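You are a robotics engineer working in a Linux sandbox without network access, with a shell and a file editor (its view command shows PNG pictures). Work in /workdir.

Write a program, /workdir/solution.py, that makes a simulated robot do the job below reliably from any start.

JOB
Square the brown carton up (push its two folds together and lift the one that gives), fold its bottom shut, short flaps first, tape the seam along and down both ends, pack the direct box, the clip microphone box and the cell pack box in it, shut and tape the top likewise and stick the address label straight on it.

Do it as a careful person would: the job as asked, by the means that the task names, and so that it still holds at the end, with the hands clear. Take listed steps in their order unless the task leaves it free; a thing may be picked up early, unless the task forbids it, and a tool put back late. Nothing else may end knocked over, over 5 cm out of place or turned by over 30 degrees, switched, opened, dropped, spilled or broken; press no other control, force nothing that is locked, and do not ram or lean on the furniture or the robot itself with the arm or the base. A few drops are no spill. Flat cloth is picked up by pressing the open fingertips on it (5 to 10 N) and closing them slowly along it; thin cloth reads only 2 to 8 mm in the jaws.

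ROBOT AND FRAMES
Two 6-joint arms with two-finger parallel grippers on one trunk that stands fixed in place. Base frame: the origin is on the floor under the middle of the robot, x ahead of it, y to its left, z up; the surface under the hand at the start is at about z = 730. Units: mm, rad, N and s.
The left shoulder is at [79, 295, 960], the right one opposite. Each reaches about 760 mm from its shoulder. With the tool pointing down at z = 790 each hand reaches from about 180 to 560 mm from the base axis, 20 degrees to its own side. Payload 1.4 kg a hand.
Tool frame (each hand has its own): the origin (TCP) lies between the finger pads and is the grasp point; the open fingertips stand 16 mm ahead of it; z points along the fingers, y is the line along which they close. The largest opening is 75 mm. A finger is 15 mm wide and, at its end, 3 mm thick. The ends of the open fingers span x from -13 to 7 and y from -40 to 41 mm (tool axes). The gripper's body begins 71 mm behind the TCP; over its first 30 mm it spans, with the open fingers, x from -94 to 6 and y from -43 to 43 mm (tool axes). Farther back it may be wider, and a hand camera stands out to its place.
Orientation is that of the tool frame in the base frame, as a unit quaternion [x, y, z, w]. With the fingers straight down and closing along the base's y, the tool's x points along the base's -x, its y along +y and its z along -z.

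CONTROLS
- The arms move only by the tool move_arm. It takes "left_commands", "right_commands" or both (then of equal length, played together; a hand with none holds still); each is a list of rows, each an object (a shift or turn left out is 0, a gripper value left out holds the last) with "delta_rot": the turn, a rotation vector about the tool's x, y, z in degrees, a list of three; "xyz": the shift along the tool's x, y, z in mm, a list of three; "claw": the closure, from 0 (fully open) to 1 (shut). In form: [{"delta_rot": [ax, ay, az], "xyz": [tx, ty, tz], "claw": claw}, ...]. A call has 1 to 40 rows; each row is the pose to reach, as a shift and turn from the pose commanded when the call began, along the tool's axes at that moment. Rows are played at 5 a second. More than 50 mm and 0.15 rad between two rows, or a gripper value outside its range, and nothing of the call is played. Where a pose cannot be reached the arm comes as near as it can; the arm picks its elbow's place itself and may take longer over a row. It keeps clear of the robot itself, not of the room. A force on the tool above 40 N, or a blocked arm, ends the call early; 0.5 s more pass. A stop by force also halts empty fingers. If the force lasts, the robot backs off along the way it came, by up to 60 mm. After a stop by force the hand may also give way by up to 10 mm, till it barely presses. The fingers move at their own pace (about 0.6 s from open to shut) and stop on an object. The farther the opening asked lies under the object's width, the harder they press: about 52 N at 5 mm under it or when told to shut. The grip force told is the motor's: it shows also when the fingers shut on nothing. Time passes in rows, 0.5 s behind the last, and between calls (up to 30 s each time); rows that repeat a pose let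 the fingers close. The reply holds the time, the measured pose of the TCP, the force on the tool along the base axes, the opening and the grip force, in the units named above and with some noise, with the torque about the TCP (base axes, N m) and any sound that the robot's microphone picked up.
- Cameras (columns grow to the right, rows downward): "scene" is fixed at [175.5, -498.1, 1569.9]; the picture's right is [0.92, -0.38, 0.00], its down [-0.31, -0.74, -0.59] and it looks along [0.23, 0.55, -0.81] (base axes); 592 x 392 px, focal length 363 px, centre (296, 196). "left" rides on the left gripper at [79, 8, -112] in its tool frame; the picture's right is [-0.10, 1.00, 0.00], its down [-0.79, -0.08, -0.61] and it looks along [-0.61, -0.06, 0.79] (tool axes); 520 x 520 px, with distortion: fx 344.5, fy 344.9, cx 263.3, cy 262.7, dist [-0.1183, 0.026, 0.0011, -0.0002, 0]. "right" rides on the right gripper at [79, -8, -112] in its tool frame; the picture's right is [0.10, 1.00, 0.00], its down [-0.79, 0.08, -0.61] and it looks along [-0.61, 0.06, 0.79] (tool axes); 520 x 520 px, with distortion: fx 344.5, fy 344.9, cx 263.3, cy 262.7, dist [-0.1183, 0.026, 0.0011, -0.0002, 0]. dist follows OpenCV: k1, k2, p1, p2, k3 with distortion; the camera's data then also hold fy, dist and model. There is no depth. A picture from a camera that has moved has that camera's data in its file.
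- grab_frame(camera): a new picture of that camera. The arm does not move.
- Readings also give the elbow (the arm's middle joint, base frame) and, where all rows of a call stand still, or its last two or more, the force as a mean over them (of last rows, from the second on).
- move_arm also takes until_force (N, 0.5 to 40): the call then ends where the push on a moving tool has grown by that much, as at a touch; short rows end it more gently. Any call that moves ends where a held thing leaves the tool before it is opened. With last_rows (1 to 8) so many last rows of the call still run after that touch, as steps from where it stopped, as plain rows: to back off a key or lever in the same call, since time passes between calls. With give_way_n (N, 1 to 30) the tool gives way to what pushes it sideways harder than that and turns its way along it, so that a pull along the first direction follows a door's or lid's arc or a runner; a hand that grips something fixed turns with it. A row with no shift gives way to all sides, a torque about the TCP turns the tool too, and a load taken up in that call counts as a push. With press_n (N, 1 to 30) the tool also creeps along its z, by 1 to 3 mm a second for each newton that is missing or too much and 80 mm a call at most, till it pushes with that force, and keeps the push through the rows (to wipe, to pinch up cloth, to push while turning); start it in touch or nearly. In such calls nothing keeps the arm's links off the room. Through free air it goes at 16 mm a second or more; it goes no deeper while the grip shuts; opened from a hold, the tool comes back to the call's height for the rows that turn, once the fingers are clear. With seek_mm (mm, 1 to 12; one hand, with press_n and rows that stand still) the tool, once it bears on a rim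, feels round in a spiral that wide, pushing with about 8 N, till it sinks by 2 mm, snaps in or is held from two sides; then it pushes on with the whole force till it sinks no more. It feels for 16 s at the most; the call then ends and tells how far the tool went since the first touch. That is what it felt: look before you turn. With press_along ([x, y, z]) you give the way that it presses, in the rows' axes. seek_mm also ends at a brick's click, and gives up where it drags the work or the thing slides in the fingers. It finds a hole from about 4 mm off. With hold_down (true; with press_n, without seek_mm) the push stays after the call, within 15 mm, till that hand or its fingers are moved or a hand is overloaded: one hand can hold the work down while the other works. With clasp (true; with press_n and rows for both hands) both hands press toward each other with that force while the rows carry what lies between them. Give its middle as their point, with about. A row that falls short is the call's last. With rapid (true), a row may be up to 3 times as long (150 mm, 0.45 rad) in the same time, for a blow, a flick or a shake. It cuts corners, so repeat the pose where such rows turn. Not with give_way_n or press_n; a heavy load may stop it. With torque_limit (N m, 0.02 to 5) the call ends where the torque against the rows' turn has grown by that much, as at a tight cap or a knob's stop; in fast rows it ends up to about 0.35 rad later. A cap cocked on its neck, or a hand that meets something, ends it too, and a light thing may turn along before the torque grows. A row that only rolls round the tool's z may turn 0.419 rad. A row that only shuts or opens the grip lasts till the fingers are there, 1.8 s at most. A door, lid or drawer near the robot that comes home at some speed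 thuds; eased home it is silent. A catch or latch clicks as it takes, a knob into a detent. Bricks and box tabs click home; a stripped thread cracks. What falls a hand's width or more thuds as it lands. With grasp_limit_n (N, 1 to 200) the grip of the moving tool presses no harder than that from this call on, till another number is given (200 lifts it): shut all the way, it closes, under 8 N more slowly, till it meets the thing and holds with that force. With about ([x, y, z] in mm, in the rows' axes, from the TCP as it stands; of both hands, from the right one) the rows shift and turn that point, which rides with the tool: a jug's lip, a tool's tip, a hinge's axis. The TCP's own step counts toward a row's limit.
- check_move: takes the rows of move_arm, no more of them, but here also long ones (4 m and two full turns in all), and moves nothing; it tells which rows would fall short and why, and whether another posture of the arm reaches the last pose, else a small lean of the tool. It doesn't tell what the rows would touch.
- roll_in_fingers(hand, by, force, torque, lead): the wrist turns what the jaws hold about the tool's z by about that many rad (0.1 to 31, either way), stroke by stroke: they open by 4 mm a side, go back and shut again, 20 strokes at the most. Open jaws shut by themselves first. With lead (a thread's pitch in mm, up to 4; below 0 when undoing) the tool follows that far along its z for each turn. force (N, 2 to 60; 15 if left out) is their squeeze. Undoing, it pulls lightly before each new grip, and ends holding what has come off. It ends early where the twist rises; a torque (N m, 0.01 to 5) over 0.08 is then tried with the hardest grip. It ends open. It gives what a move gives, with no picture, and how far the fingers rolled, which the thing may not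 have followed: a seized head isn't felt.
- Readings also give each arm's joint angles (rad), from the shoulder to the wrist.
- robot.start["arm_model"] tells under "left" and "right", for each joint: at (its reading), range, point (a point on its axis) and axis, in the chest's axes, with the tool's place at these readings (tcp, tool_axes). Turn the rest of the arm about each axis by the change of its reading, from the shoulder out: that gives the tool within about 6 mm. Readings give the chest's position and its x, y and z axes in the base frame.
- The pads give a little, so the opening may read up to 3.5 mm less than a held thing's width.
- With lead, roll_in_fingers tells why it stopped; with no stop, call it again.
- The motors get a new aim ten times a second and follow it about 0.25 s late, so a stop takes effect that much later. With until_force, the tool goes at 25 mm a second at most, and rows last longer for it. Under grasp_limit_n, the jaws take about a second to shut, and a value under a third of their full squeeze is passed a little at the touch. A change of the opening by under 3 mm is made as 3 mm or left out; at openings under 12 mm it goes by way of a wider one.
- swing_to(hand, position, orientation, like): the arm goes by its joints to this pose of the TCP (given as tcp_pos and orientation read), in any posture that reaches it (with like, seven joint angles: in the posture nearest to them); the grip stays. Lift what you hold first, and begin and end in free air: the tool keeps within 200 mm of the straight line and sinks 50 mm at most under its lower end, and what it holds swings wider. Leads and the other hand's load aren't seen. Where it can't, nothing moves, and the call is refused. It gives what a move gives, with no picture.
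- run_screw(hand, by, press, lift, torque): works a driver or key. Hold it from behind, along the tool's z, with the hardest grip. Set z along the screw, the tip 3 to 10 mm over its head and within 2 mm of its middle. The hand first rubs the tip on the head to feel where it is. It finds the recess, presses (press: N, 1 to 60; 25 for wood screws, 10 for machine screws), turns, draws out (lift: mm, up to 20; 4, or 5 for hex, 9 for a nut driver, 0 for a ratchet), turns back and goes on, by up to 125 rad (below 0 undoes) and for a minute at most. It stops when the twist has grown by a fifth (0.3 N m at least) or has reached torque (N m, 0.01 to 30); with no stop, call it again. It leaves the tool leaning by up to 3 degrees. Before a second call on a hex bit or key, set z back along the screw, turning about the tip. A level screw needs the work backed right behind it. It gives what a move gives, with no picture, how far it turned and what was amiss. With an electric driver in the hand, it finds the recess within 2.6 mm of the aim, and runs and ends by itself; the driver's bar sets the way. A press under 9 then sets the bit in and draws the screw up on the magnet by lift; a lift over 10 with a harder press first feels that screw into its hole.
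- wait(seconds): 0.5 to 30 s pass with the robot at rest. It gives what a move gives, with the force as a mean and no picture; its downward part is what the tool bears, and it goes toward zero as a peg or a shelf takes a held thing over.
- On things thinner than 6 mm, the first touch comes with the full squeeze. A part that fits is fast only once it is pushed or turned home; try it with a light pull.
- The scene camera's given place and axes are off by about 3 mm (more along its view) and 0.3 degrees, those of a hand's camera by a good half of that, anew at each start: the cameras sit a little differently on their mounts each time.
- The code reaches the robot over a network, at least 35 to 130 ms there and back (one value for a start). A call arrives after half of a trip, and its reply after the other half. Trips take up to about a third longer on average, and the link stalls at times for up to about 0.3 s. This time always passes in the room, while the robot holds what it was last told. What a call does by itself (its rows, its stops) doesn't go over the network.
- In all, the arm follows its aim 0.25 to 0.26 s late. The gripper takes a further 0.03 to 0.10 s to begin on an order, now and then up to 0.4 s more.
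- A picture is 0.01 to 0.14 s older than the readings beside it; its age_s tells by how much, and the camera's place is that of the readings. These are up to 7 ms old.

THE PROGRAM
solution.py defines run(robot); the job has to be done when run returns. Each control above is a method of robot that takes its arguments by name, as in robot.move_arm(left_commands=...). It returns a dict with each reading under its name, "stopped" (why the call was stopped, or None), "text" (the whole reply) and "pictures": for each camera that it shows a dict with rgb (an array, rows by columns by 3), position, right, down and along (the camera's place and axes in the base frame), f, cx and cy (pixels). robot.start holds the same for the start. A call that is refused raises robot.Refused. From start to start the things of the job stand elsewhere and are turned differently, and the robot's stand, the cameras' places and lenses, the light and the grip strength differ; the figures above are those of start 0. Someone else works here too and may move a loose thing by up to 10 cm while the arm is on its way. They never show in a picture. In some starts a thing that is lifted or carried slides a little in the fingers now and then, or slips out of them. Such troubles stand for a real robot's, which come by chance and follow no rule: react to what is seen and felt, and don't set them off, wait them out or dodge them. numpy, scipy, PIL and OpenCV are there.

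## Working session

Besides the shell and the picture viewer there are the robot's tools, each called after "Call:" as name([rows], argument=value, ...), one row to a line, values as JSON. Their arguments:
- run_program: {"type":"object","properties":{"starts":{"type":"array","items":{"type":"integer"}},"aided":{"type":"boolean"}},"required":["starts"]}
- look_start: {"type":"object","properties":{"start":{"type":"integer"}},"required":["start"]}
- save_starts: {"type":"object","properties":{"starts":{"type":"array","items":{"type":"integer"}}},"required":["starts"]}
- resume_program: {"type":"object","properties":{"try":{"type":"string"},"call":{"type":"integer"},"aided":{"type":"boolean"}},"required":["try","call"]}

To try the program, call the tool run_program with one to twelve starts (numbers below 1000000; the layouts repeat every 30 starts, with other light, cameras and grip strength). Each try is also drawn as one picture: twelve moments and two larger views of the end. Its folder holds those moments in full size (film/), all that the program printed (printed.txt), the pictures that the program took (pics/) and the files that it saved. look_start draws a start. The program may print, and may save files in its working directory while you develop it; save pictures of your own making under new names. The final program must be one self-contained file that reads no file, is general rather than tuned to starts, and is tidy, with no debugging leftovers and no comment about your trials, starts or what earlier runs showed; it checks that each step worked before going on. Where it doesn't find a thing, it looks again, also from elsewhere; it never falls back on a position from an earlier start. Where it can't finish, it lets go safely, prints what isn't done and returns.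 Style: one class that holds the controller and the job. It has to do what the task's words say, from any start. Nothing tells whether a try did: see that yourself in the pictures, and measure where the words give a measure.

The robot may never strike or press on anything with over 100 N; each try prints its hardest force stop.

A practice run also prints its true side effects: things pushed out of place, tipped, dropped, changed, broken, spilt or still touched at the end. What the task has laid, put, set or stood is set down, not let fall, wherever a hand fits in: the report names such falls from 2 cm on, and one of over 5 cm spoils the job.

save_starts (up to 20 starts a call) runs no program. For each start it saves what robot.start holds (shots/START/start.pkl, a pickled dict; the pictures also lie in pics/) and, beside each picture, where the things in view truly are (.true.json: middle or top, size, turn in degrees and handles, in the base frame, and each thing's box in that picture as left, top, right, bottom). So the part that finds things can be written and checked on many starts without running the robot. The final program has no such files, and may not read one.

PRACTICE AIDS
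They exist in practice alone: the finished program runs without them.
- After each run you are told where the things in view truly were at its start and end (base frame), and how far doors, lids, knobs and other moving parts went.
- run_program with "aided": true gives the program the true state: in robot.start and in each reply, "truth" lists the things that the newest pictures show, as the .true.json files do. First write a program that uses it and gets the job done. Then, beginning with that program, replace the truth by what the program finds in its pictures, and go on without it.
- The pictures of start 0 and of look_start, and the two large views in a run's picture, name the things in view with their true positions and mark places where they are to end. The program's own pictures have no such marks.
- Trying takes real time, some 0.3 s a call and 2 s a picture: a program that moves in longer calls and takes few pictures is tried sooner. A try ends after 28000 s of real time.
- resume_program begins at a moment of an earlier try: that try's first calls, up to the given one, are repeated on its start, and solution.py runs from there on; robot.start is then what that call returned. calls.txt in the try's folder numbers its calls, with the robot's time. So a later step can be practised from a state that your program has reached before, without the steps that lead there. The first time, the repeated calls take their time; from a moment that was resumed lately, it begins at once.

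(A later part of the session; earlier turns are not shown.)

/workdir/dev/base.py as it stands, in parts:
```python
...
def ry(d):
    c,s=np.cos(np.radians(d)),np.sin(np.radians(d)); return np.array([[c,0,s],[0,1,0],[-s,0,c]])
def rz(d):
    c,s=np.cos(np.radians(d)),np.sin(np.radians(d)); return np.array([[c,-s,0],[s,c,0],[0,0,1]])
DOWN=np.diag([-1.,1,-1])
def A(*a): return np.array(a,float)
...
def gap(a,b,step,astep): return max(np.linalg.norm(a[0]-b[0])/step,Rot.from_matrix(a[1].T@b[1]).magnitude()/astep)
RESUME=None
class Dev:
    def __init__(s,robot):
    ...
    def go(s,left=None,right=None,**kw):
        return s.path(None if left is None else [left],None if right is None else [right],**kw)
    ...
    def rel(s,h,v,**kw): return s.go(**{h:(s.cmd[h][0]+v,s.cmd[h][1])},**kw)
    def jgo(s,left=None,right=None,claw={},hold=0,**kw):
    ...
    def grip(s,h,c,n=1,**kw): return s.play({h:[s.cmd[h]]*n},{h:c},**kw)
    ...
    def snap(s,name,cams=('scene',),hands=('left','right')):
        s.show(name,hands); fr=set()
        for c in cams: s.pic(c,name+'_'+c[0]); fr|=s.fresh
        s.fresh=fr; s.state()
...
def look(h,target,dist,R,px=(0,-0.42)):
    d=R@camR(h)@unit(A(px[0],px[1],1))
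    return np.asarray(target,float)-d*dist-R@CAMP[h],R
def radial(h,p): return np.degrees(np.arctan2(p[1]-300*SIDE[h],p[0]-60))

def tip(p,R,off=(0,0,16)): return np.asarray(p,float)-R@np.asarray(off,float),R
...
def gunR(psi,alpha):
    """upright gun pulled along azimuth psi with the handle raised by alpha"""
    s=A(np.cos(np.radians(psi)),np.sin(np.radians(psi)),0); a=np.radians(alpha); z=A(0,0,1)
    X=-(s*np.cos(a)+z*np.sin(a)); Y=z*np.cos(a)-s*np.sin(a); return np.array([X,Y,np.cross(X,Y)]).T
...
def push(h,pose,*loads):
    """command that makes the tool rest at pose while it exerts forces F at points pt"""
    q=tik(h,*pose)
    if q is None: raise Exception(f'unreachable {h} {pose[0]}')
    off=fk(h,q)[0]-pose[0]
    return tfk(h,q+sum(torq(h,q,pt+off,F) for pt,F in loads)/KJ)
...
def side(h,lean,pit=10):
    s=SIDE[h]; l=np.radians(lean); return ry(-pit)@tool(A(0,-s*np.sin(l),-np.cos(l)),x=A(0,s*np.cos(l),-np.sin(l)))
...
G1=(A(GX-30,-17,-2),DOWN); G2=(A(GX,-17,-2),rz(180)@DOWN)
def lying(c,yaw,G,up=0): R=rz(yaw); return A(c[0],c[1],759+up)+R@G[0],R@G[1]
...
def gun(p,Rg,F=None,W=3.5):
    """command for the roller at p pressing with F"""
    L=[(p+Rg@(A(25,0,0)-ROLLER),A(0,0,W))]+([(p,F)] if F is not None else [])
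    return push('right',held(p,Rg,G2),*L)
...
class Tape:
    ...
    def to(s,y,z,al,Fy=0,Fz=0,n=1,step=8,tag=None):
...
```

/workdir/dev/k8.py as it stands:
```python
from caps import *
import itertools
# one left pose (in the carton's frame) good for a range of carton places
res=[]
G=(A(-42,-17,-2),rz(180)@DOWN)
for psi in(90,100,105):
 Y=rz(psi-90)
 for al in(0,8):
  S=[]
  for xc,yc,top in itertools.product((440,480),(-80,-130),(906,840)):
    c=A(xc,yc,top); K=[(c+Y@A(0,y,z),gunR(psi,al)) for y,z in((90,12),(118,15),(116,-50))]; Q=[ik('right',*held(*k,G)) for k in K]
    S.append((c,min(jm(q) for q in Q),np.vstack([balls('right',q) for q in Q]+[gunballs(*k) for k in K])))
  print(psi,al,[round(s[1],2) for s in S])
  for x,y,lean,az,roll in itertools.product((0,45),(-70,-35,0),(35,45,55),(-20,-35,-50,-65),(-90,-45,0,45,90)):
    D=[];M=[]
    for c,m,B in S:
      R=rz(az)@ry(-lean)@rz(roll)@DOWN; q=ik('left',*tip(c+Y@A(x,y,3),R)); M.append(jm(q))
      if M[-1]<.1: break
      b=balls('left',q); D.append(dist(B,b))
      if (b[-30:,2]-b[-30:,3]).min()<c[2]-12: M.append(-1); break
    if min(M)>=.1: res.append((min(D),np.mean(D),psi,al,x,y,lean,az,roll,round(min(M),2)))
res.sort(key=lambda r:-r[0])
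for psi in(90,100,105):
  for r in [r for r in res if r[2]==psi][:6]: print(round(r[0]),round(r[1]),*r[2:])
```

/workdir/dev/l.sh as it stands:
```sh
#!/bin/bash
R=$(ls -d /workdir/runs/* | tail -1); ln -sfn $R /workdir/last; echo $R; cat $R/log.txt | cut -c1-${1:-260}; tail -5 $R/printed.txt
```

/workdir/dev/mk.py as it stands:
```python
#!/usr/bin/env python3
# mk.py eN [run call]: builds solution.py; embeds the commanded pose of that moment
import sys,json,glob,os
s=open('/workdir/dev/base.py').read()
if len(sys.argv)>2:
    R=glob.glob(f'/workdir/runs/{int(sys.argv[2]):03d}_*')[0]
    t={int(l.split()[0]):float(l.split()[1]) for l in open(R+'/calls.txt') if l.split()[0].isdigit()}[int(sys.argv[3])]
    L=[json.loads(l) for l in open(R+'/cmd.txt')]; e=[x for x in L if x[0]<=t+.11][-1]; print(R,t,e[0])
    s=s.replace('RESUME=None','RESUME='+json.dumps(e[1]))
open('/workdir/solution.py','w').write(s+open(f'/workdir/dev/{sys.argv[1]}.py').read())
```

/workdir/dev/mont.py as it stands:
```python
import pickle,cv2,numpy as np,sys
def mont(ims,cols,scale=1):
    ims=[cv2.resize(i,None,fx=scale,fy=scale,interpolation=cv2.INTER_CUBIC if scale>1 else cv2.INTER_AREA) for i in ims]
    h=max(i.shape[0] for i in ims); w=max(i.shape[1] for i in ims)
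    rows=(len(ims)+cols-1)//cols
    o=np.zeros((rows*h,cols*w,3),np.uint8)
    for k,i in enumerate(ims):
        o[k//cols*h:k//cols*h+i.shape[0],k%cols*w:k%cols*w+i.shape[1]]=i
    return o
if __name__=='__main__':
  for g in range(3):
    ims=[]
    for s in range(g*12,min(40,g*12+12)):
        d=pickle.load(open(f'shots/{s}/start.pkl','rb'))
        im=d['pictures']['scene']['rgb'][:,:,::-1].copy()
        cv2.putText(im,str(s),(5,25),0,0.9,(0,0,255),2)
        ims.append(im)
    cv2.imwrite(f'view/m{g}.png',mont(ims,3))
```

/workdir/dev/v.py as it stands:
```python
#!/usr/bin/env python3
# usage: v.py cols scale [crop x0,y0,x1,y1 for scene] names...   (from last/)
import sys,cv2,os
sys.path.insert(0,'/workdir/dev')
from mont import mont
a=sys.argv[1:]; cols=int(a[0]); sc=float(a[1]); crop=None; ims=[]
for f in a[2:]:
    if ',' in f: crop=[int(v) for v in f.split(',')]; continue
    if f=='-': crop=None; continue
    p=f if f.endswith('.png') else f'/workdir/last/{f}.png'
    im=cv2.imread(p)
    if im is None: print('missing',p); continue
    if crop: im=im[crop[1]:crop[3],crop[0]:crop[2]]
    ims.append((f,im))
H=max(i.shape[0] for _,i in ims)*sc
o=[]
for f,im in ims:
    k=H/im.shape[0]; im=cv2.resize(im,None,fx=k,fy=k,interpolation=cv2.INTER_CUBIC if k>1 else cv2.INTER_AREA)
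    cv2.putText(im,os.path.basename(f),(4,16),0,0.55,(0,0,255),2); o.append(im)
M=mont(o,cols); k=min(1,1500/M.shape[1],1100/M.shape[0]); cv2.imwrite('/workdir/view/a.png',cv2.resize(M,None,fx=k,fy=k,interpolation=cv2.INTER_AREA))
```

```bash
cd /workdir/dev; python3 - <<'EOF'
s=open('k8.py').read()
s=s.replace("    S.append((c,min","    if any(q is None for q in Q): print('no',psi,al,c); continue\n    S.append((c,min").replace("(440,480),(-80,-130)","(435,470),(-100,-150)")
open('k8.py','w').write(s)
EOF
time python3 k8.py
```

```text
no 90 0 [ 470. -100.  840.]
90 0 [np.float64(0.33), np.float64(0.21), np.float64(0.37), np.float64(0.37), np.float64(0.21), np.float64(0.43), np.float64(0.43)]
90 8 [np.float64(0.34), np.float64(0.34), np.float64(0.37), np.float64(0.37), np.float64(0.36), np.float64(0.21), np.float64(0.43), np.float64(0.43)]
100 0 [np.float64(0.43), np.float64(0.43), np.float64(0.4), np.float64(0.3), np.float64(0.49), np.float64(0.49), np.float64(0.45), np.float64(0.35)]
100 8 [np.float64(0.44), np.float64(0.44), np.float64(0.45), np.float64(0.32), np.float64(0.5), np.float64(0.5), np.float64(0.49), np.float64(0.37)]
105 0 [np.float64(0.48), np.float64(0.39), np.float64(0.31), np.float64(0.2), np.float64(0.49), np.float64(0.43), np.float64(0.35), np.float64(0.24)]
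105 8 [np.float64(0.49), np.float64(0.4), np.float64(0.36), np.float64(0.22), np.float64(0.55), np.float64(0.44), np.float64(0.4), np.float64(0.26)]
35 37 90 0 0 -35 45 -50 0 0.45
34 34 90 0 0 -70 55 -65 45 0.58
32 38 90 0 0 -35 35 -65 -90 0.24
31 32 90 0 0 -70 55 -50 45 0.73
30 30 90 0 0 0 45 -35 0 0.68
28 28 90 8 0 0 45 -35 0 0.68
38 38 100 0 0 -70 55 -65 45 0.49
38 38 100 0 45 -70 55 -35 45 0.45
36 42 100 0 45 -70 55 -50 45 0.38
35 35 100 0 0 -70 55 -35 45 0.69
35 35 100 0 0 -35 35 -65 -90 0.23
35 35 100 0 0 0 45 -20 0 0.53
45 48 105 0 0 -70 45 -65 -90 0.27
42 43 105 0 45 -70 55 -50 -90 0.46
39 44 105 0 0 -35 35 -50 -90 0.34
39 39 105 0 0 -70 55 -65 -90 0.31
37 37 105 0 0 -35 45 -35 0 0.32
37 39 105 0 45 -70 55 -35 45 0.46
real	0m6.355s
user	0m6.515s
sys	0m0.040s
```

```bash
cd /workdir; cat > dev/e27.py <<'EOF'
def run(robot):
    d=Dev(robot); t=Tape(d)
    t.to(-116,-2,88,1); t.to(-116,8,86); t.to(-106,20,82); t.to(-86,18,76,n=2)
    t.to(-86,12,75,1,-2); t.to(-84,12,75,1,-5); t.to(-80,12,73,1,-7)
    for y in(-60,-40): t.to(y,12,70,1,-7)
    d.rel('left',A(0,15,50),step=8)
    d.rel('left',A(0,100,30)); R=rz(-55)@ry(-45)@rz(45)@DOWN; d.jgo(left=(A(380,380,1130),rz(0)@ry(-55)@DOWN))
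    for y in(-10,20,50,75,88): t.to(y,12,np.interp(y,(-40,75),(70,3)),1,-7,tag='d')
    p=t.top+t.Y@A(10,-45,0)
    d.jgo(left=tip(p+A(60,120,200),rz(-25)@ry(-55)@rz(45)@DOWN),claw={'left':1}); d.snap('e',hands=['left'])
    d.jgo(left=tip(p+A(10,0,60),R)); d.go(left=tip(p+A(0,0,8),R)); d.go(left=push('left',tip(p+A(0,0,2),R),(p,A(0,0,-12))),step=5,hold=1); d.snap('f',('scene','left'),hands=['left'])
    t.to(94,13,3,1); t.to(108,14,3,1); t.to(119,6,3); t.to(120,-12,3,tag='g'); t.to(116,-12,3,-2); t.to(116,-14,3,-5,tag='h')
    for z in(-25,-40,-55): t.to(116,z,3,-5,tag='i')
    t.to(119,-55,3,tag='j')
    d.go(left=tip(p+A(10,0,60),R)); d.jgo(left=tip(p+A(60,120,200),rz(-25)@ry(-55)@rz(45)@DOWN)); d.jgo(left=(A(330,420,1130),rz(15)@ry(-55)@DOWN))
    for al in(25,45,60): t.to(120,-55,al,tag=f'k{al}')
    for y in(126,134,145,160): t.to(y,-55,62,tag=f'l{y}')
    d.rel('right',A(0,20,120)); d.jgo(right=gun(A(440,-330,930),gunR(90,60))); d.snap('m',hands=())
    d.jgo(left=look('left',t.c+A(0,104,10),240,side('left',25,15)),claw={'left':0}); d.snap('n',('left',),hands=())
EOF
python3 dev/mk.py e27 48 177; python3 dev/dry.py runs/050_start16/a_s.pkl
```

```text
/workdir/runs/048_start16 306.7 306.7
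dry ok
```

Call:
resume_program(try="048_start16", call=177, aided=true)

```text
start 16: the program ran to its end; ended at 389 s after 82 calls; force stops 0; side effects: post gun is still touched; picture: runs/052_start16/film.png
truly, at the start (base frame, mm): brown carton middle [438.0, -86.0, 732.0], turned -90.0 degrees; direct box middle [439.0, 210.0, 748.0], turned 133.0 degrees; brown carton inside top [393.0, -86.0, 803.0], turned -90.0 degrees; clip microphone box middle [405.0, 83.0, 746.0], turned -1.0 degrees; cell pack box middle [526.0, 56.0, 745.0], turned -176.0 degrees; address label middle [621.0, 104.0, 805.0], turned -90.0 degrees; brown carton front bottom flap middle [352.0, -86.0, 732.0], turned to 0.0 degrees (shut 90.0, open 0.0); brown carton left bottom flap middle [356.0, -56.0, 738.0], turned to 0.0 degrees (shut 90.0, open 0.0); brown carton back bottom flap middle [352.0, -226.0, 741.0], turned to 0.0 degrees (shut 90.0, open 0.0); brown carton left wall middle [438.0, -56.0, 738.0], turned to 2.0 degrees (shut 90.0, open 0.0); brown carton back wall middle [438.0, -226.0, 741.0], turned to 178.0 degrees (shut 90.0, open 0.0); brown carton left top flap middle [520.0, -56.0, 738.0], turned to 0.0 degrees (shut 90.0, open 0.0); brown carton front top flap middle [524.0, -86.0, 732.0], turned to 0.0 degrees (shut 90.0, open 0.0); brown carton back top flap middle [524.0, -226.0, 741.0], turned to 0.0 degrees (shut 90.0, open 0.0); blue tape gun middle [462.0, -472.0, 759.0], turned 10.0 degrees; label feeder middle [659.0, 104.0, 767.0], turned -90.0 degrees
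truly, at the end (base frame, mm): brown carton middle [365.0, -107.0, 851.0], turned -90.0 degrees; direct box middle [476.0, 301.0, 748.0], turned 141.0 degrees; brown carton inside top [437.0, -107.0, 896.0], turned -90.0 degrees; clip microphone box middle [429.0, 279.0, 746.0], turned -39.0 degrees; cell pack box middle [551.0, 170.0, 745.0], turned 134.0 degrees; address label middle [621.0, 104.0, 805.0], turned -90.0 degrees; blue tape gun middle [431.0, -300.0, 1076.0], turned -90.0 degrees; brown carton left bottom flap middle [436.0, -42.0, 898.0], turned to 90.0 degrees (shut 90.0, open 0.0); brown carton left wall middle [436.0, -6.0, 851.0], turned to 88.8 degrees (shut 90.0, open 0.0); brown carton front bottom flap middle [401.0, -107.0, 902.0], turned to 90.2 degrees (shut 90.0, open 0.0); brown carton back bottom flap middle [473.0, -109.0, 902.0], turned to 90.3 degrees (shut 90.0, open 0.0); brown carton left top flap middle [436.0, -6.0, 769.0], turned to 0.0 degrees (shut 90.0, open 0.0); brown carton back wall middle [509.0, -109.0, 851.0], turned to 91.2 degrees (shut 90.0, open 0.0); brown carton right bottom flap middle [438.0, -174.0, 898.0], turned to 90.0 degrees (shut 90.0, open 0.0); brown carton front top flap middle [365.0, -107.0, 765.0], turned to 1.0 degrees (shut 90.0, open 0.0); brown carton back top flap middle [508.0, -109.0, 765.0], turned to 0.3 degrees (shut 90.0, open 0.0)
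truly, parts that move: brown carton front bottom flap turns from 90 (shut) to 0 (open) degrees: 0 at the start, 0 to 90.2 on the way, 90.2 at the end; brown carton left bottom flap turns from 90 (shut) to 0 (open) degrees: 0 at the start, 0 to 90 on the way, 90 at the end; brown carton back bottom flap turns from 90 (shut) to 0 (open) degrees: 0 at the start, 0 to 90.3 on the way, 90.3 at the end; brown carton left wall turns from 90 (shut) to 0 (open) degrees: 2 at the start, 2 to 88.9 on the way, 88.8 at the end; brown carton back wall turns from 90 (shut) to 0 (open) degrees: 178 at the start, 91.1 to 178 on the way, 91.2 at the end; brown carton left top flap turns from 90 (shut) to 0 (open) degrees: 0 at the start, 0 to 0 on the way, 0 at the end; brown carton front top flap turns from 90 (shut) to 0 (open) degrees: 0 at the start, 0 to 1 on the way, 1 at the end; brown carton back top flap turns from 90 (shut) to 0 (open) degrees: 0 at the start, 0 to 0.3 on the way, 0.3 at the end
```

```bash
cd /workdir; dev/l.sh 150 | tail -32; python3 dev/v.py 3 1.0 f_l n_l 150,60,450,360 f_s i_s k60_s m_s
```

```text
 -60 12 -> [  2 -61   5] al70 corr[ 7 -2  1] F[-0 -1 -0] rip C[ 439 -108  851] H[-0  0] 90 90
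 -40 12 -> [  2 -42   5] al70 corr[ 7 -2  1] F[-1 -1 -0] rip C[ 439 -108  851] H[-0  0] 90 90
d -10 12 -> [ 8 -4  4] al54 corr[ 4 -2  1] F[ 1  1 -1] rip, rip C[ 438 -108  851] H[-0  0] 90 90
d 20 12 -> [ 7 27  3] al37 corr[ 2 -2  1] F[-1 -2  0] rip, rip C[ 438 -108  851] H[-0  0] 90 90
d 50 12 -> [ 6 53  3] al20 corr[ 0 -2  1] F[-0 -3  2] rip, rip C[ 438 -108  851] H[-0  0] 90 90
d 75 12 -> [ 4 77  3] al6 corr[-1 -2  1] F[-0 -3  1] rip C[ 438 -108  851] H[-0  0] 90 90
d 88 12 -> [ 4 90  3] al5 corr[-1 -2  1] F[-2 -5  2] rip C[ 438 -107  851] H[-0  0] 90 90
e n=34 t=342.4 | l p=[ 499  -26 1120] e=[ 2 -0  3] er=0.2 F=[-3  3 -3] w=0.0
    Bbf=90 Bw=91 Fbf=90 lbf=90 ltf=0 lw=89 rbf=90 rw=89 C[ 439 -108  851.] U[-0.02  1    0  ] H[ 0  0 -1.]
f n=38 t=348.1 | l p=[ 437 -135  912] e=[ 17 -23  30] er=8.4 F=[-1  0 12] w=0.0
    Bbf=90 Bw=91 Fbf=90 Ftf=0 lbf=90 ltf=0 lw=89 rbf=90 rw=89 C[ 438 -108  851.] U[-0.02  1    0  ] H[-0  0 -1.]
 94 13 -> [ 5 96 13] al4 corr[-2 -2  1] F[-1 -3 -3]  C[ 438 -108  851] H[-0    0.01] 90 90
 108 14 -> [  5 110  13] al4 corr[-3 -2  2] F[-1 -3 -3]  C[ 438 -108  851] H[-0    0.01] 90 90
 119 6 -> [  1 119   6] al4 corr[-3 -2  2] F[-0 -3 -3]  C[ 438 -108  851] H[-0  0] 90 90
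g 120 -12 -> [  1 119 -11] al3 corr[-1 -1  1] F[-1 -2 -4]  C[ 438 -108  851] H[-0  0] 90 90
 116 -12 -> [ -3 110 -11] al2 corr[ 2 -1  0] F[-0  0 -5]  C[ 438 -108  851] H[-0  0] 90 90
h 116 -14 -> [ -1 108  -9] al2 corr[ 4 -1 -3] F[ 0  5 -4] rip C[ 438 -108  851] H[-0  0] 90 90
i 116 -25 -> [  2 109 -22] al1 corr[ 5 -1 -5] F[-2 -0 -3]  C[ 438 -108  851] H[-0  0] 90 90
i 116 -40 -> [  3 109 -38] al1 corr[ 5 -1 -6] F[-2  2 -3] rip C[ 438 -108  851] H[-0  0] 90 90
i 116 -55 -> [  2 109 -55] al1 corr[ 5 -1 -6] F[-1 -1 -3]  C[ 438 -108  851] H[-0  0] 90 90
j 119 -55 -> [  9 118 -60] al3 corr[ 2 -1 -3] F[ 0 -0 -4]  C[ 438 -108  851] H[-0  0] 90 90
k25 120 -55 -> [  5 120 -59] al25 corr[ 1 -1 -1] F[-0  3 -5]  C[ 436 -108  851] H[-0.01  0  ] 90 90
k45 120 -55 -> [  4 121 -56] al45 corr[ 0 -1 -0] F[ 0  2 -4]  C[ 436 -108  851] H[-0.01  0  ] 90 90
k60 120 -55 -> [  3 120 -56] al60 corr[-0 -1  0] F[ 1  2 -4]  C[ 436 -108  851] H[-0.01  0  ] 90 90
l126 126 -55 -> [  2 126 -56] al62 corr[ 0 -1  1] F[-0  1 -5]  C[ 436 -108  851] H[-0.01  0  ] 90 90
l134 134 -55 -> [  4 134 -54] al62 corr[-0 -1  0] F[-1 -2 -4]  C[ 436 -108  851] H[-0.01  0  ] 90 90
l145 145 -55 -> [  4 147 -55] al62 corr[-1 -2 -0] F[-2 -3 -4]  C[ 436 -108  851] H[-0.01  0  ] 90 90
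l160 160 -55 -> [  3 161 -55] al62 corr[-1 -3 -0] F[-0 -3 -4]  C[ 436 -108  851] H[-0.01  0  ] 90 90
m n=79 t=384.9
    Bbf=90 Fbf=90 Ftf=1 lbf=90 ltf=0 lw=89 rbf=90 rw=89 C[ 436 -108  851.] U[-0.01  1    0  ] H[-0.01  0   -1  ]
n n=81 t=388.5
    Bbf=90 Btf=0 Bw=91 Fbf=90 Ftf=1 lbf=90 ltf=0 lw=89 rbf=90 C[ 437 -108  851.] U[-0.01  1    0  ] H[ 0  0 -1.]
```

View /workdir/view/a.png

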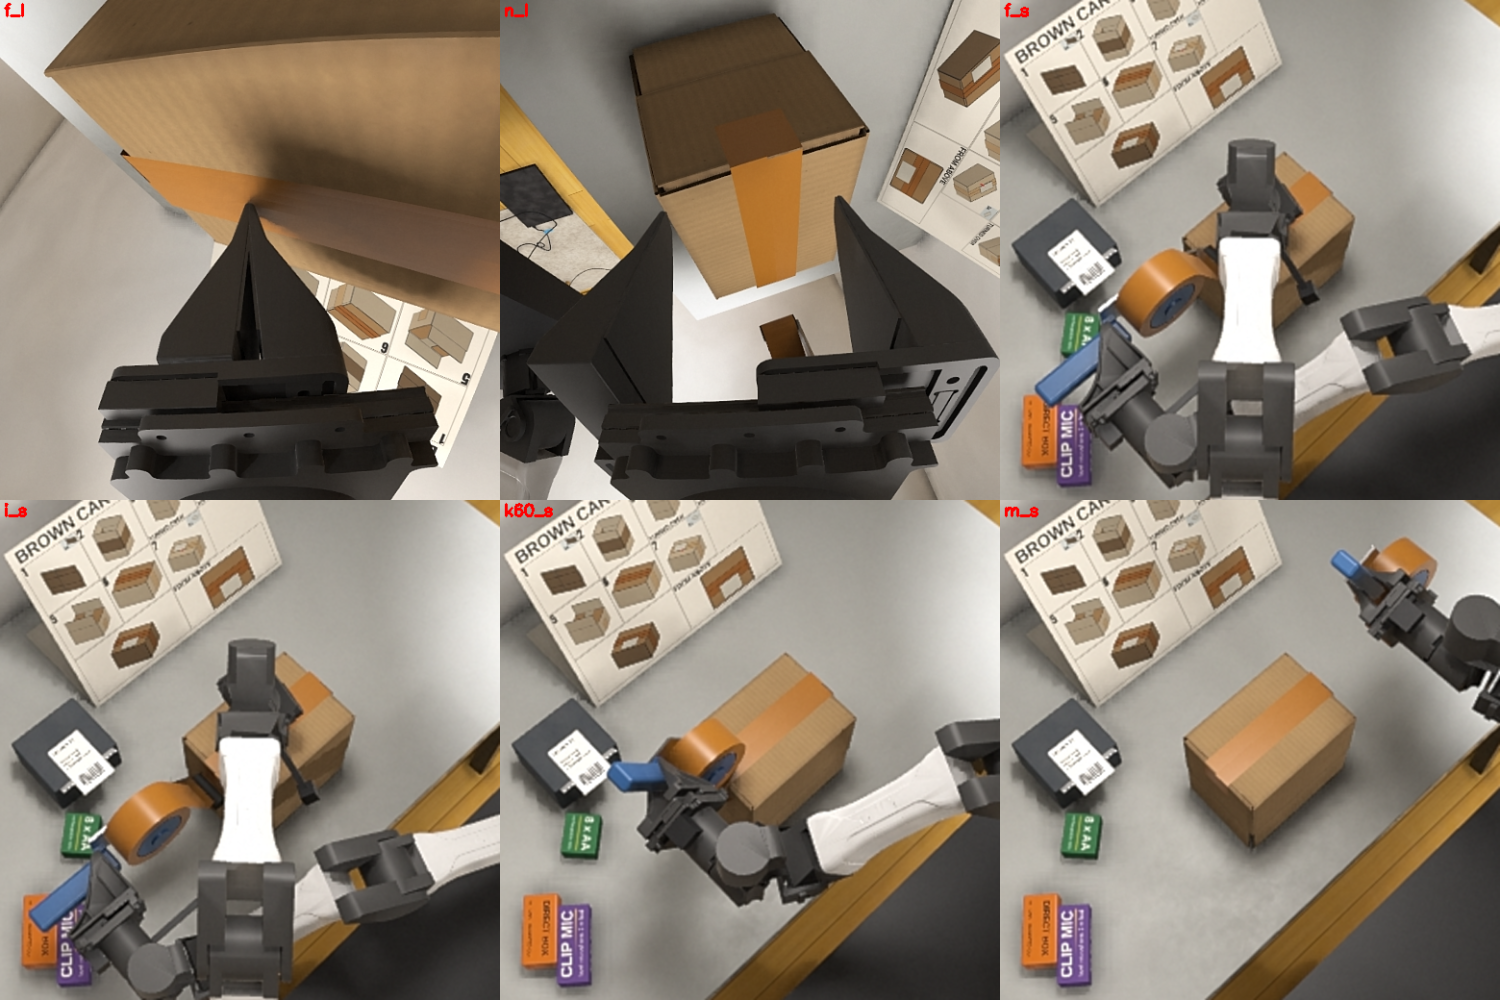

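```bash
cd /workdir
python3 - <<'EOF'
s=open('/workdir/dev/base.py').read()
s=s.replace("            ex={k:v","            if LOUD and s.last.get('heard'): print('   heard',s.last['heard'],s.last['t'])\n            ex={k:v").replace("RESUME=None","RESUME=None\nLOUD=True")
open('/workdir/dev/base.py','w').write(s)
EOF
tail -28 runs/052_start16/calls.txt | tr '\n' ';'
cat > dev/e28.py <<'EOF'
def run(robot):
    d=Dev(robot); t=Tape(d); t.corr=A(0,-1,0)
    for y,z,al in((122,-55,62),(124,-62,66),(124,-70,70),(125,-80,74),(127,-90,80),(140,-90,80),(170,-90,80)): t.to(y,z,al,tag=f'k{z}')
    d.rel('right',A(0,20,150)); d.jgo(right=gun(A(440,-330,930),gunR(90,60))); d.snap('m',hands=())
    d.jgo(left=look('left',t.c+A(0,104,10),240,side('left',25,15)),claw={'left':0}); d.snap('n',('left',),hands=())
EOF
```

```text
232 358.3 s move_arm;233 358.3 s grab_frame;234 359.7 s move_arm;235 359.8 s grab_frame;236 360.9 s move_arm;237 361.0 s grab_frame;238 362.3 s move_arm;239 363.9 s move_arm;240 367.9 s move_arm;241 370.6 s move_arm;242 370.7 s grab_frame;243 373.2 s move_arm;244 373.3 s grab_frame;245 375.4 s move_arm;246 375.5 s grab_frame;247 376.5 s move_arm;248 376.5 s grab_frame;249 377.7 s move_arm;250 377.7 s grab_frame;251 378.9 s move_arm;252 378.9 s grab_frame;253 380.1 s move_arm;254 380.2 s grab_frame;255 381.7 s move_arm;256 384.9 s move_arm;257 384.9 s grab_frame;258 388.5 s move_arm;259 388.5 s grab_frame;
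```

```bash
cd /workdir; python3 dev/mk.py e28 52 244; python3 dev/dry.py runs/052_start16/k45_s.pkl
```

```text
/workdir/runs/052_start16 373.3 373.2
dry ok
```

Call:
resume_program(try="052_start16", call=244, aided=true)

```text
start 16: the program ran to its end; ended at 392 s after 20 calls; force stops 0; side effects: post gun is still touched; picture: runs/053_start16/film.png
truly, at the start (base frame, mm): brown carton middle [438.0, -86.0, 732.0], turned -90.0 degrees; direct box middle [439.0, 210.0, 748.0], turned 133.0 degrees; brown carton inside top [393.0, -86.0, 803.0], turned -90.0 degrees; clip microphone box middle [405.0, 83.0, 746.0], turned -1.0 degrees; cell pack box middle [526.0, 56.0, 745.0], turned -176.0 degrees; address label middle [621.0, 104.0, 805.0], turned -90.0 degrees; brown carton front bottom flap middle [352.0, -86.0, 732.0], turned to 0.0 degrees (shut 90.0, open 0.0); brown carton left bottom flap middle [356.0, -56.0, 738.0], turned to 0.0 degrees (shut 90.0, open 0.0); brown carton back bottom flap middle [352.0, -226.0, 741.0], turned to 0.0 degrees (shut 90.0, open 0.0); brown carton left wall middle [438.0, -56.0, 738.0], turned to 2.0 degrees (shut 90.0, open 0.0); brown carton back wall middle [438.0, -226.0, 741.0], turned to 178.0 degrees (shut 90.0, open 0.0); brown carton left top flap middle [520.0, -56.0, 738.0], turned to 0.0 degrees (shut 90.0, open 0.0); brown carton front top flap middle [524.0, -86.0, 732.0], turned to 0.0 degrees (shut 90.0, open 0.0); brown carton back top flap middle [524.0, -226.0, 741.0], turned to 0.0 degrees (shut 90.0, open 0.0); blue tape gun middle [462.0, -472.0, 759.0], turned 10.0 degrees; label feeder middle [659.0, 104.0, 767.0], turned -90.0 degrees
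truly, at the end (base frame, mm): brown carton middle [368.0, -501.0, 851.0], turned -87.0 degrees; direct box middle [476.0, 301.0, 748.0], turned 141.0 degrees; brown carton inside top [440.0, -497.0, 896.0], turned -87.0 degrees; clip microphone box middle [429.0, 279.0, 746.0], turned -39.0 degrees; cell pack box middle [551.0, 170.0, 745.0], turned 134.0 degrees; address label middle [621.0, 104.0, 805.0], turned -90.0 degrees; blue tape gun middle [422.0, -346.0, 987.0], turned -90.0 degrees; brown carton left bottom flap middle [436.0, -433.0, 898.0], turned to 90.0 degrees (shut 90.0, open 0.0); brown carton left wall middle [434.0, -397.0, 851.0], turned to 88.8 degrees (shut 90.0, open 0.0); brown carton back bottom flap middle [476.0, -498.0, 902.0], turned to 90.3 degrees (shut 90.0, open 0.0); brown carton front bottom flap middle [404.0, -499.0, 902.0], turned to 90.2 degrees (shut 90.0, open 0.0); label feeder middle [659.0, 104.0, 767.0], turned -90.0 degrees; brown carton back wall middle [511.0, -496.0, 851.0], turned to 91.2 degrees (shut 90.0, open 0.0); brown carton left top flap middle [434.0, -397.0, 769.0], turned to -0.0 degrees (shut 90.0, open 0.0); brown carton back top flap middle [511.0, -496.0, 765.0], turned to 0.3 degrees (shut 90.0, open 0.0); brown carton front top flap middle [368.0, -501.0, 765.0], turned to 1.0 degrees (shut 90.0, open 0.0)
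truly, parts that move: brown carton front bottom flap turns from 90 (shut) to 0 (open) degrees: 0 at the start, 0 to 90.2 on the way, 90.2 at the end; brown carton left bottom flap turns from 90 (shut) to 0 (open) degrees: 0 at the start, 0 to 90 on the way, 90 at the end; brown carton back bottom flap turns from 90 (shut) to 0 (open) degrees: 0 at the start, 0 to 90.3 on the way, 90.3 at the end; brown carton left wall turns from 90 (shut) to 0 (open) degrees: 2 at the start, 2 to 88.9 on the way, 88.8 at the end; brown carton back wall turns from 90 (shut) to 0 (open) degrees: 178 at the start, 91.1 to 178 on the way, 91.2 at the end; brown carton left top flap turns from 90 (shut) to 0 (open) degrees: 0 at the start, 0 to 0 on the way, -0 at the end; brown carton front top flap turns from 90 (shut) to 0 (open) degrees: 0 at the start, 0 to 1 on the way, 1 at the end; brown carton back top flap turns from 90 (shut) to 0 (open) degrees: 0 at the start, 0 to 0.3 on the way, 0.3 at the end
```

```bash
cd /workdir; dev/l.sh 150 | tail -32; python3 dev/v.py 2 1.0 n_l 150,60,450,360 m_s
```

```text
/workdir/runs/053_start16
k-55 122 -55 -> [  2 123 -56] al62 corr[ 0 -2  1] F[ 0  2 -5]  C[ 437 -108  851] H[-0  0] 90 90
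k-62 124 -62 -> [  4 125 -61] al66 corr[-0 -2  0] F[ 1  3 -4]  C[ 437 -113  851] H[-0  0] 90 90
   heard snap 377.9
k-70 124 -70 -> [  6 127 -65] al71 corr[-2 -4 -2] F[ 0  0 -2] snap C[ 436 -196  851] H[-0  0] 90 90
k-80 125 -80 -> [ 10 125 -66] al75 corr[-6 -4 -8] F[0 2 5]  C[ 436 -200  851] H[-0  0] 90 90
k-90 127 -90 -> [ 15 139 -65] al84 corr[-12 -10 -14] F[ 0 -1 10]  C[ 436 -204  851] H[-0.01  0  ] 90 90
k-90 140 -90 -> [ 12 157 -65] al86 corr[-18 -16 -20] F[ 0 -4 11]  C[ 436 -204  851] H[-0.01  0  ] 90 90
k-90 170 -90 -> [  7 197 -65] al90 corr[-21 -22 -26] F[ 0 -1 11]  C[ 436 -204  851] H[-0.01  0  ] 90 90
m n=17 t=388.2
    Bbf=90 Bw=91 Fbf=90 Ftf=1 lbf=90 ltf=-0 lw=89 rbf=90 rw=89 C[ 439 -498  851.] U[-0.05  1    0  ] H[-0  0 -1.]
n n=19 t=391.8
    Bbf=90 Btf=0 Bw=91 Fbf=90 Ftf=1 lbf=90 ltf=-0 lw=89 C[ 440 -498  851.] U[-0.06  1    0  ] H[ 0  0 -1.]
```

View /workdir/view/a.png

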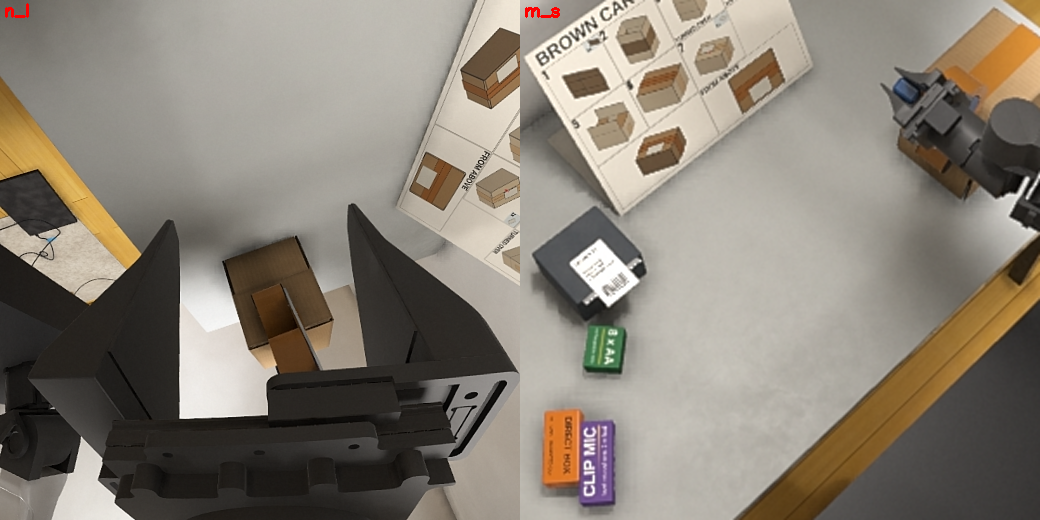

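```bash
cd /workdir; ls last/film | tr '\n' ' '; python3 dev/v.py 3 1.6 170,60,470,340 k-55_s k-62_s k-70_s k-90_s last/film/08*.png last/film/09*.png
```

```text
00_305s.png 01_322s.png 02_358s.png 03_373s.png 04_373s.png 05_376s.png 06_378s.png 07_379s.png 08_381s.png 09_382s.png 10_388s.png 11_392s.png 
```

View /workdir/view/a.png

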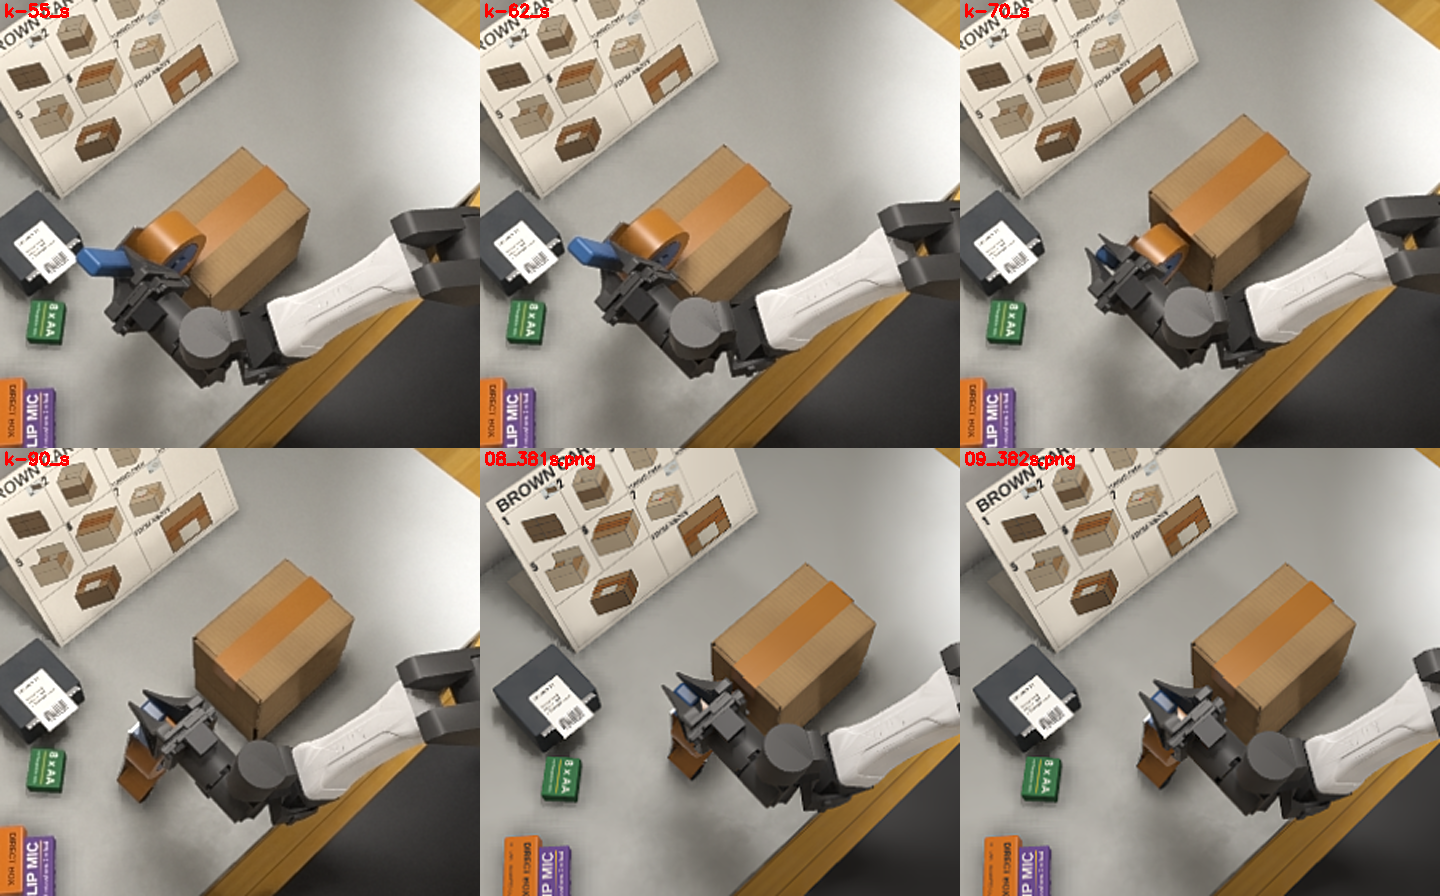

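```bash
cd /workdir
cat > dev/e28.py <<'EOF'
def run(robot):
    d=Dev(robot); t=Tape(d); t.corr=A(0,-1,0)
    for y in range(130,215,8): t.to(y,-50,45)
    d.rel('right',A(0,0,120)); d.jgo(right=gun(A(440,-330,930),gunR(90,60))); d.snap('m',('scene','right'),hands=())
    c2=A(482,-440,0); y2=radial('right',A(410,-460,0))+88; c2=A(410,-460,0)-rz(y2)@G1[0]
    W=lambda P,cc,y:push('right',P,(A(cc[0],cc[1],759)+rz(y)@A(25,0,0),A(0,0,3.5)))
    d.jgo(right=W(lying(c2,y2,G2,120),c2,y2)); d.go(right=W(lying(c2,y2,G2,10),c2,y2),step=15); d.go(right=lying(c2,y2,G2,-3),step=5,hold=1); d.grip('right',.1,3); d.go(right=lying(c2,y2,G2,120)); d.jgo(right=(A(300,-400,980),DOWN)); d.snap('o',hands=()); print(c2,y2,d.truth['blue tape gun'])
EOF
python3 dev/mk.py e28 52 244; python3 dev/dry.py runs/052_start16/k45_s.pkl
```

```text
/workdir/runs/052_start16 373.3 373.2
 0  ] 90 90
 186 -50 -> [  3 186 -50] al45 corr[-2  1 -8] F[ 0  2 -4]  C[ 436 -108  851] H[-0.01  0  ] 90 90
 194 -50 -> [  3 194 -50] al45 corr[-2  1 -8] F[ 0  2 -4]  C[ 436 -108  851] H[-0.01  0  ] 90 90
 202 -50 -> [  3 202 -50] al45 corr[-2  1 -8] F[ 0  2 -4]  C[ 436 -108  851] H[-0.01  0  ] 90 90
 210 -50 -> [  3 210 -50] al45 corr[-2  1 -8] F[ 0  2 -4]  C[ 436 -108  851] H[-0.01  0  ] 90 90

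[(266, "d.rel('right',A(0,0,120)); d.jgo(right=gun(A(440,-330,930),gunR(90,60))); d.snap('m',('scene','right'),hands=("), (107, 'def rel(s,h,v,**kw): return s.go(**{h:(s.cmd[h][0]+v,s.cmd[h][1])},**kw)')]
DRY FAIL Exception('unreachable right [ 437.44  209.55 1128.77] None')
```

Call:
resume_program(try="052_start16", call=244, aided=true)

```text
start 16: the program crashed; ended at 386 s after 23 calls; force stops 0; side effects: post gun is still touched; picture: runs/054_start16/film.png
truly, at the start (base frame, mm): brown carton middle [438.0, -86.0, 732.0], turned -90.0 degrees; direct box middle [439.0, 210.0, 748.0], turned 133.0 degrees; brown carton inside top [393.0, -86.0, 803.0], turned -90.0 degrees; clip microphone box middle [405.0, 83.0, 746.0], turned -1.0 degrees; cell pack box middle [526.0, 56.0, 745.0], turned -176.0 degrees; address label middle [621.0, 104.0, 805.0], turned -90.0 degrees; brown carton front bottom flap middle [352.0, -86.0, 732.0], turned to 0.0 degrees (shut 90.0, open 0.0); brown carton left bottom flap middle [356.0, -56.0, 738.0], turned to 0.0 degrees (shut 90.0, open 0.0); brown carton back bottom flap middle [352.0, -226.0, 741.0], turned to 0.0 degrees (shut 90.0, open 0.0); brown carton left wall middle [438.0, -56.0, 738.0], turned to 2.0 degrees (shut 90.0, open 0.0); brown carton back wall middle [438.0, -226.0, 741.0], turned to 178.0 degrees (shut 90.0, open 0.0); brown carton left top flap middle [520.0, -56.0, 738.0], turned to 0.0 degrees (shut 90.0, open 0.0); brown carton front top flap middle [524.0, -86.0, 732.0], turned to 0.0 degrees (shut 90.0, open 0.0); brown carton back top flap middle [524.0, -226.0, 741.0], turned to 0.0 degrees (shut 90.0, open 0.0); blue tape gun middle [462.0, -472.0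, 759.0], turned 10.0 degrees; label feeder middle [659.0, 104.0, 767.0], turned -90.0 degrees
truly, at the end (base frame, mm): brown carton middle [365.0, -107.0, 851.0], turned -90.0 degrees; direct box middle [476.0, 301.0, 748.0], turned 141.0 degrees; brown carton inside top [437.0, -107.0, 896.0], turned -90.0 degrees; clip microphone box middle [429.0, 279.0, 746.0], turned -39.0 degrees; cell pack box middle [551.0, 170.0, 745.0], turned 134.0 degrees; address label middle [621.0, 104.0, 805.0], turned -90.0 degrees; blue tape gun middle [437.0, 168.0, 994.0], turned -88.0 degrees; brown carton left wall middle [436.0, -6.0, 851.0], turned to 88.8 degrees (shut 90.0, open 0.0); brown carton left bottom flap middle [436.0, -42.0, 898.0], turned to 90.0 degrees (shut 90.0, open 0.0); brown carton left top flap middle [436.0, -6.0, 769.0], turned to 0.0 degrees (shut 90.0, open 0.0); brown carton front bottom flap middle [401.0, -107.0, 902.0], turned to 90.2 degrees (shut 90.0, open 0.0); brown carton back bottom flap middle [473.0, -109.0, 902.0], turned to 90.3 degrees (shut 90.0, open 0.0); label feeder middle [659.0, 104.0, 767.0], turned -90.0 degrees; brown carton right bottom flap middle [438.0, -174.0, 898.0], turned to 90.0 degrees (shut 90.0, open 0.0); brown carton front top flap middle [365.0, -107.0, 765.0], turned to 1.0 degrees (shut 90.0, open 0.0)
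truly, parts that move: brown carton front bottom flap turns from 90 (shut) to 0 (open) degrees: 0 at the start, 0 to 90.2 on the way, 90.2 at the end; brown carton left bottom flap turns from 90 (shut) to 0 (open) degrees: 0 at the start, 0 to 90 on the way, 90 at the end; brown carton back bottom flap turns from 90 (shut) to 0 (open) degrees: 0 at the start, 0 to 90.3 on the way, 90.3 at the end; brown carton left wall turns from 90 (shut) to 0 (open) degrees: 2 at the start, 2 to 88.8 on the way, 88.8 at the end; brown carton back wall turns from 90 (shut) to 0 (open) degrees: 178 at the start, 178 to 178 on the way, 178 at the end; brown carton left top flap turns from 90 (shut) to 0 (open) degrees: 0 at the start, 0 to 0 on the way, 0 at the end; brown carton front top flap turns from 90 (shut) to 0 (open) degrees: 0 at the start, 0 to 1 on the way, 1 at the end; brown carton back top flap turns from 90 (shut) to 0 (open) degrees: 0 at the start, 0 to 0 on the way, 0 at the end
Traceback (most recent call last):
  File "solution.py", line 266, in run
    d.rel('right',A(0,0,120)); d.jgo(right=gun(A(440,-330,930),gunR(90,60))); d.snap('m',('scene','right'),hands=())
    ~~~~~^^^^^^^^^^^^^^^^^^^^
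  File "solution.py", line 107, in rel
    def rel(s,h,v,**kw): return s.go(**{h:(s.cmd[h][0]+v,s.cmd[h][1])},**kw)
                                ~~~~^^^^^^^^^^^^^^^^^^^^^^^^^^^^^^^^^^^^^^^^
  File "solution.py", line 99, in go
    return s.path(None if left is None else [left],None if right is None else [right],**kw)
           ~~~~~~^^^^^^^^^^^^^^^^^^^^^^^^^^^^^^^^^^^^^^^^^^^^^^^^^^^^^^^^^^^^^^^^^^^^^^^^^^
  File "solution.py", line 106, in path
    return s.play({h:L+[L[-1]]*hold for h,L in P.items()},claw,**kw)
           ~~~~~~^^^^^^^^^^^^^^^^^^^^^^^^^^^^^^^^^^^^^^^^^^^^^^^^^^^
  File "solution.py", line 123, in play
    if tmargin(h,p,R)<0.0: raise Exception(f'unreachable {h} {p} {tik(h,p,R)}')
                           ^^^^^^^^^^^^^^^^^^^^^^^^^^^^^^^^^^^^^^^^^^^^^^^^^^^^
Exception: unreachable right [ 437.95  207.06 1136.68] None
```

```bash
cd /workdir; dev/l.sh 250 | tail -32; tail -1 last/calls.txt
```

```text
/workdir/runs/054_start16
 130 -50 -> [  5 132 -50] al46 corr[-1 -2  0] F[-2 -2 -4]  C[ 436 -107  851] H[-0.01  0  ] 90 90
 138 -50 -> [  3 137 -49] al45 corr[-1 -1 -0] F[ 0 -1 -4]  C[ 436 -107  851] H[-0.01  0  ] 90 90
 146 -50 -> [  4 145 -51] al45 corr[-2 -1 -0] F[-0 -2 -3]  C[ 436 -107  851] H[-0.01  0  ] 90 90
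 154 -50 -> [  3 156 -50] al46 corr[-2 -2  0] F[-1 -2 -3]  C[ 436 -107  851] H[-0.01  0  ] 90 90
 162 -50 -> [  3 163 -50] al46 corr[-2 -3  0] F[ 0 -3 -4]  C[ 436 -107  851] H[-0.01  0  ] 90 90
 170 -50 -> [  3 171 -50] al46 corr[-2 -3  1] F[-1 -2 -4]  C[ 436 -107  851] H[-0.01  0  ] 90 90
 178 -50 -> [  3 179 -50] al46 corr[-2 -3  1] F[-1 -2 -3]  C[ 436 -107  851] H[-0.01  0  ] 90 90
 186 -50 -> [  3 186 -50] al46 corr[-2 -3  1] F[-2 -5 -4]  C[ 436 -107  851] H[-0.01  0  ] 90 90
 194 -50 -> [  4 193 -49] al46 corr[-2 -3  0] F[-1 -3 -4]  C[ 436 -107  851] H[-0.01  0  ] 90 90
   heard snap 384.2
 202 -50 -> [  2 200 -50] al45 corr[-2 -2  0] F[-0  0 -6] snap C[ 436 -107  851] H[-0.01  0  ] 90 90
 210 -50 -> [  3 211 -50] al45 corr[-2 -2 -0] F[ 0 -4 -3]  C[ 436 -107  851] H[-0.01  0  ] 90 90
           ~~~~~~^^^^^^^^^^^^^^^^^^^^^^^^^^^^^^^^^^^^^^^^^^^^^^^^^^^
  File "solution.py", line 123, in play
    if tmargin(h,p,R)<0.0: raise Exception(f'unreachable {h} {p} {tik(h,p,R)}')
                           ^^^^^^^^^^^^^^^^^^^^^^^^^^^^^^^^^^^^^^^^^^^^^^^^^^^^
Exception: unreachable right [ 437.95  207.06 1136.68] None
267 385.5 s grab_frame
```

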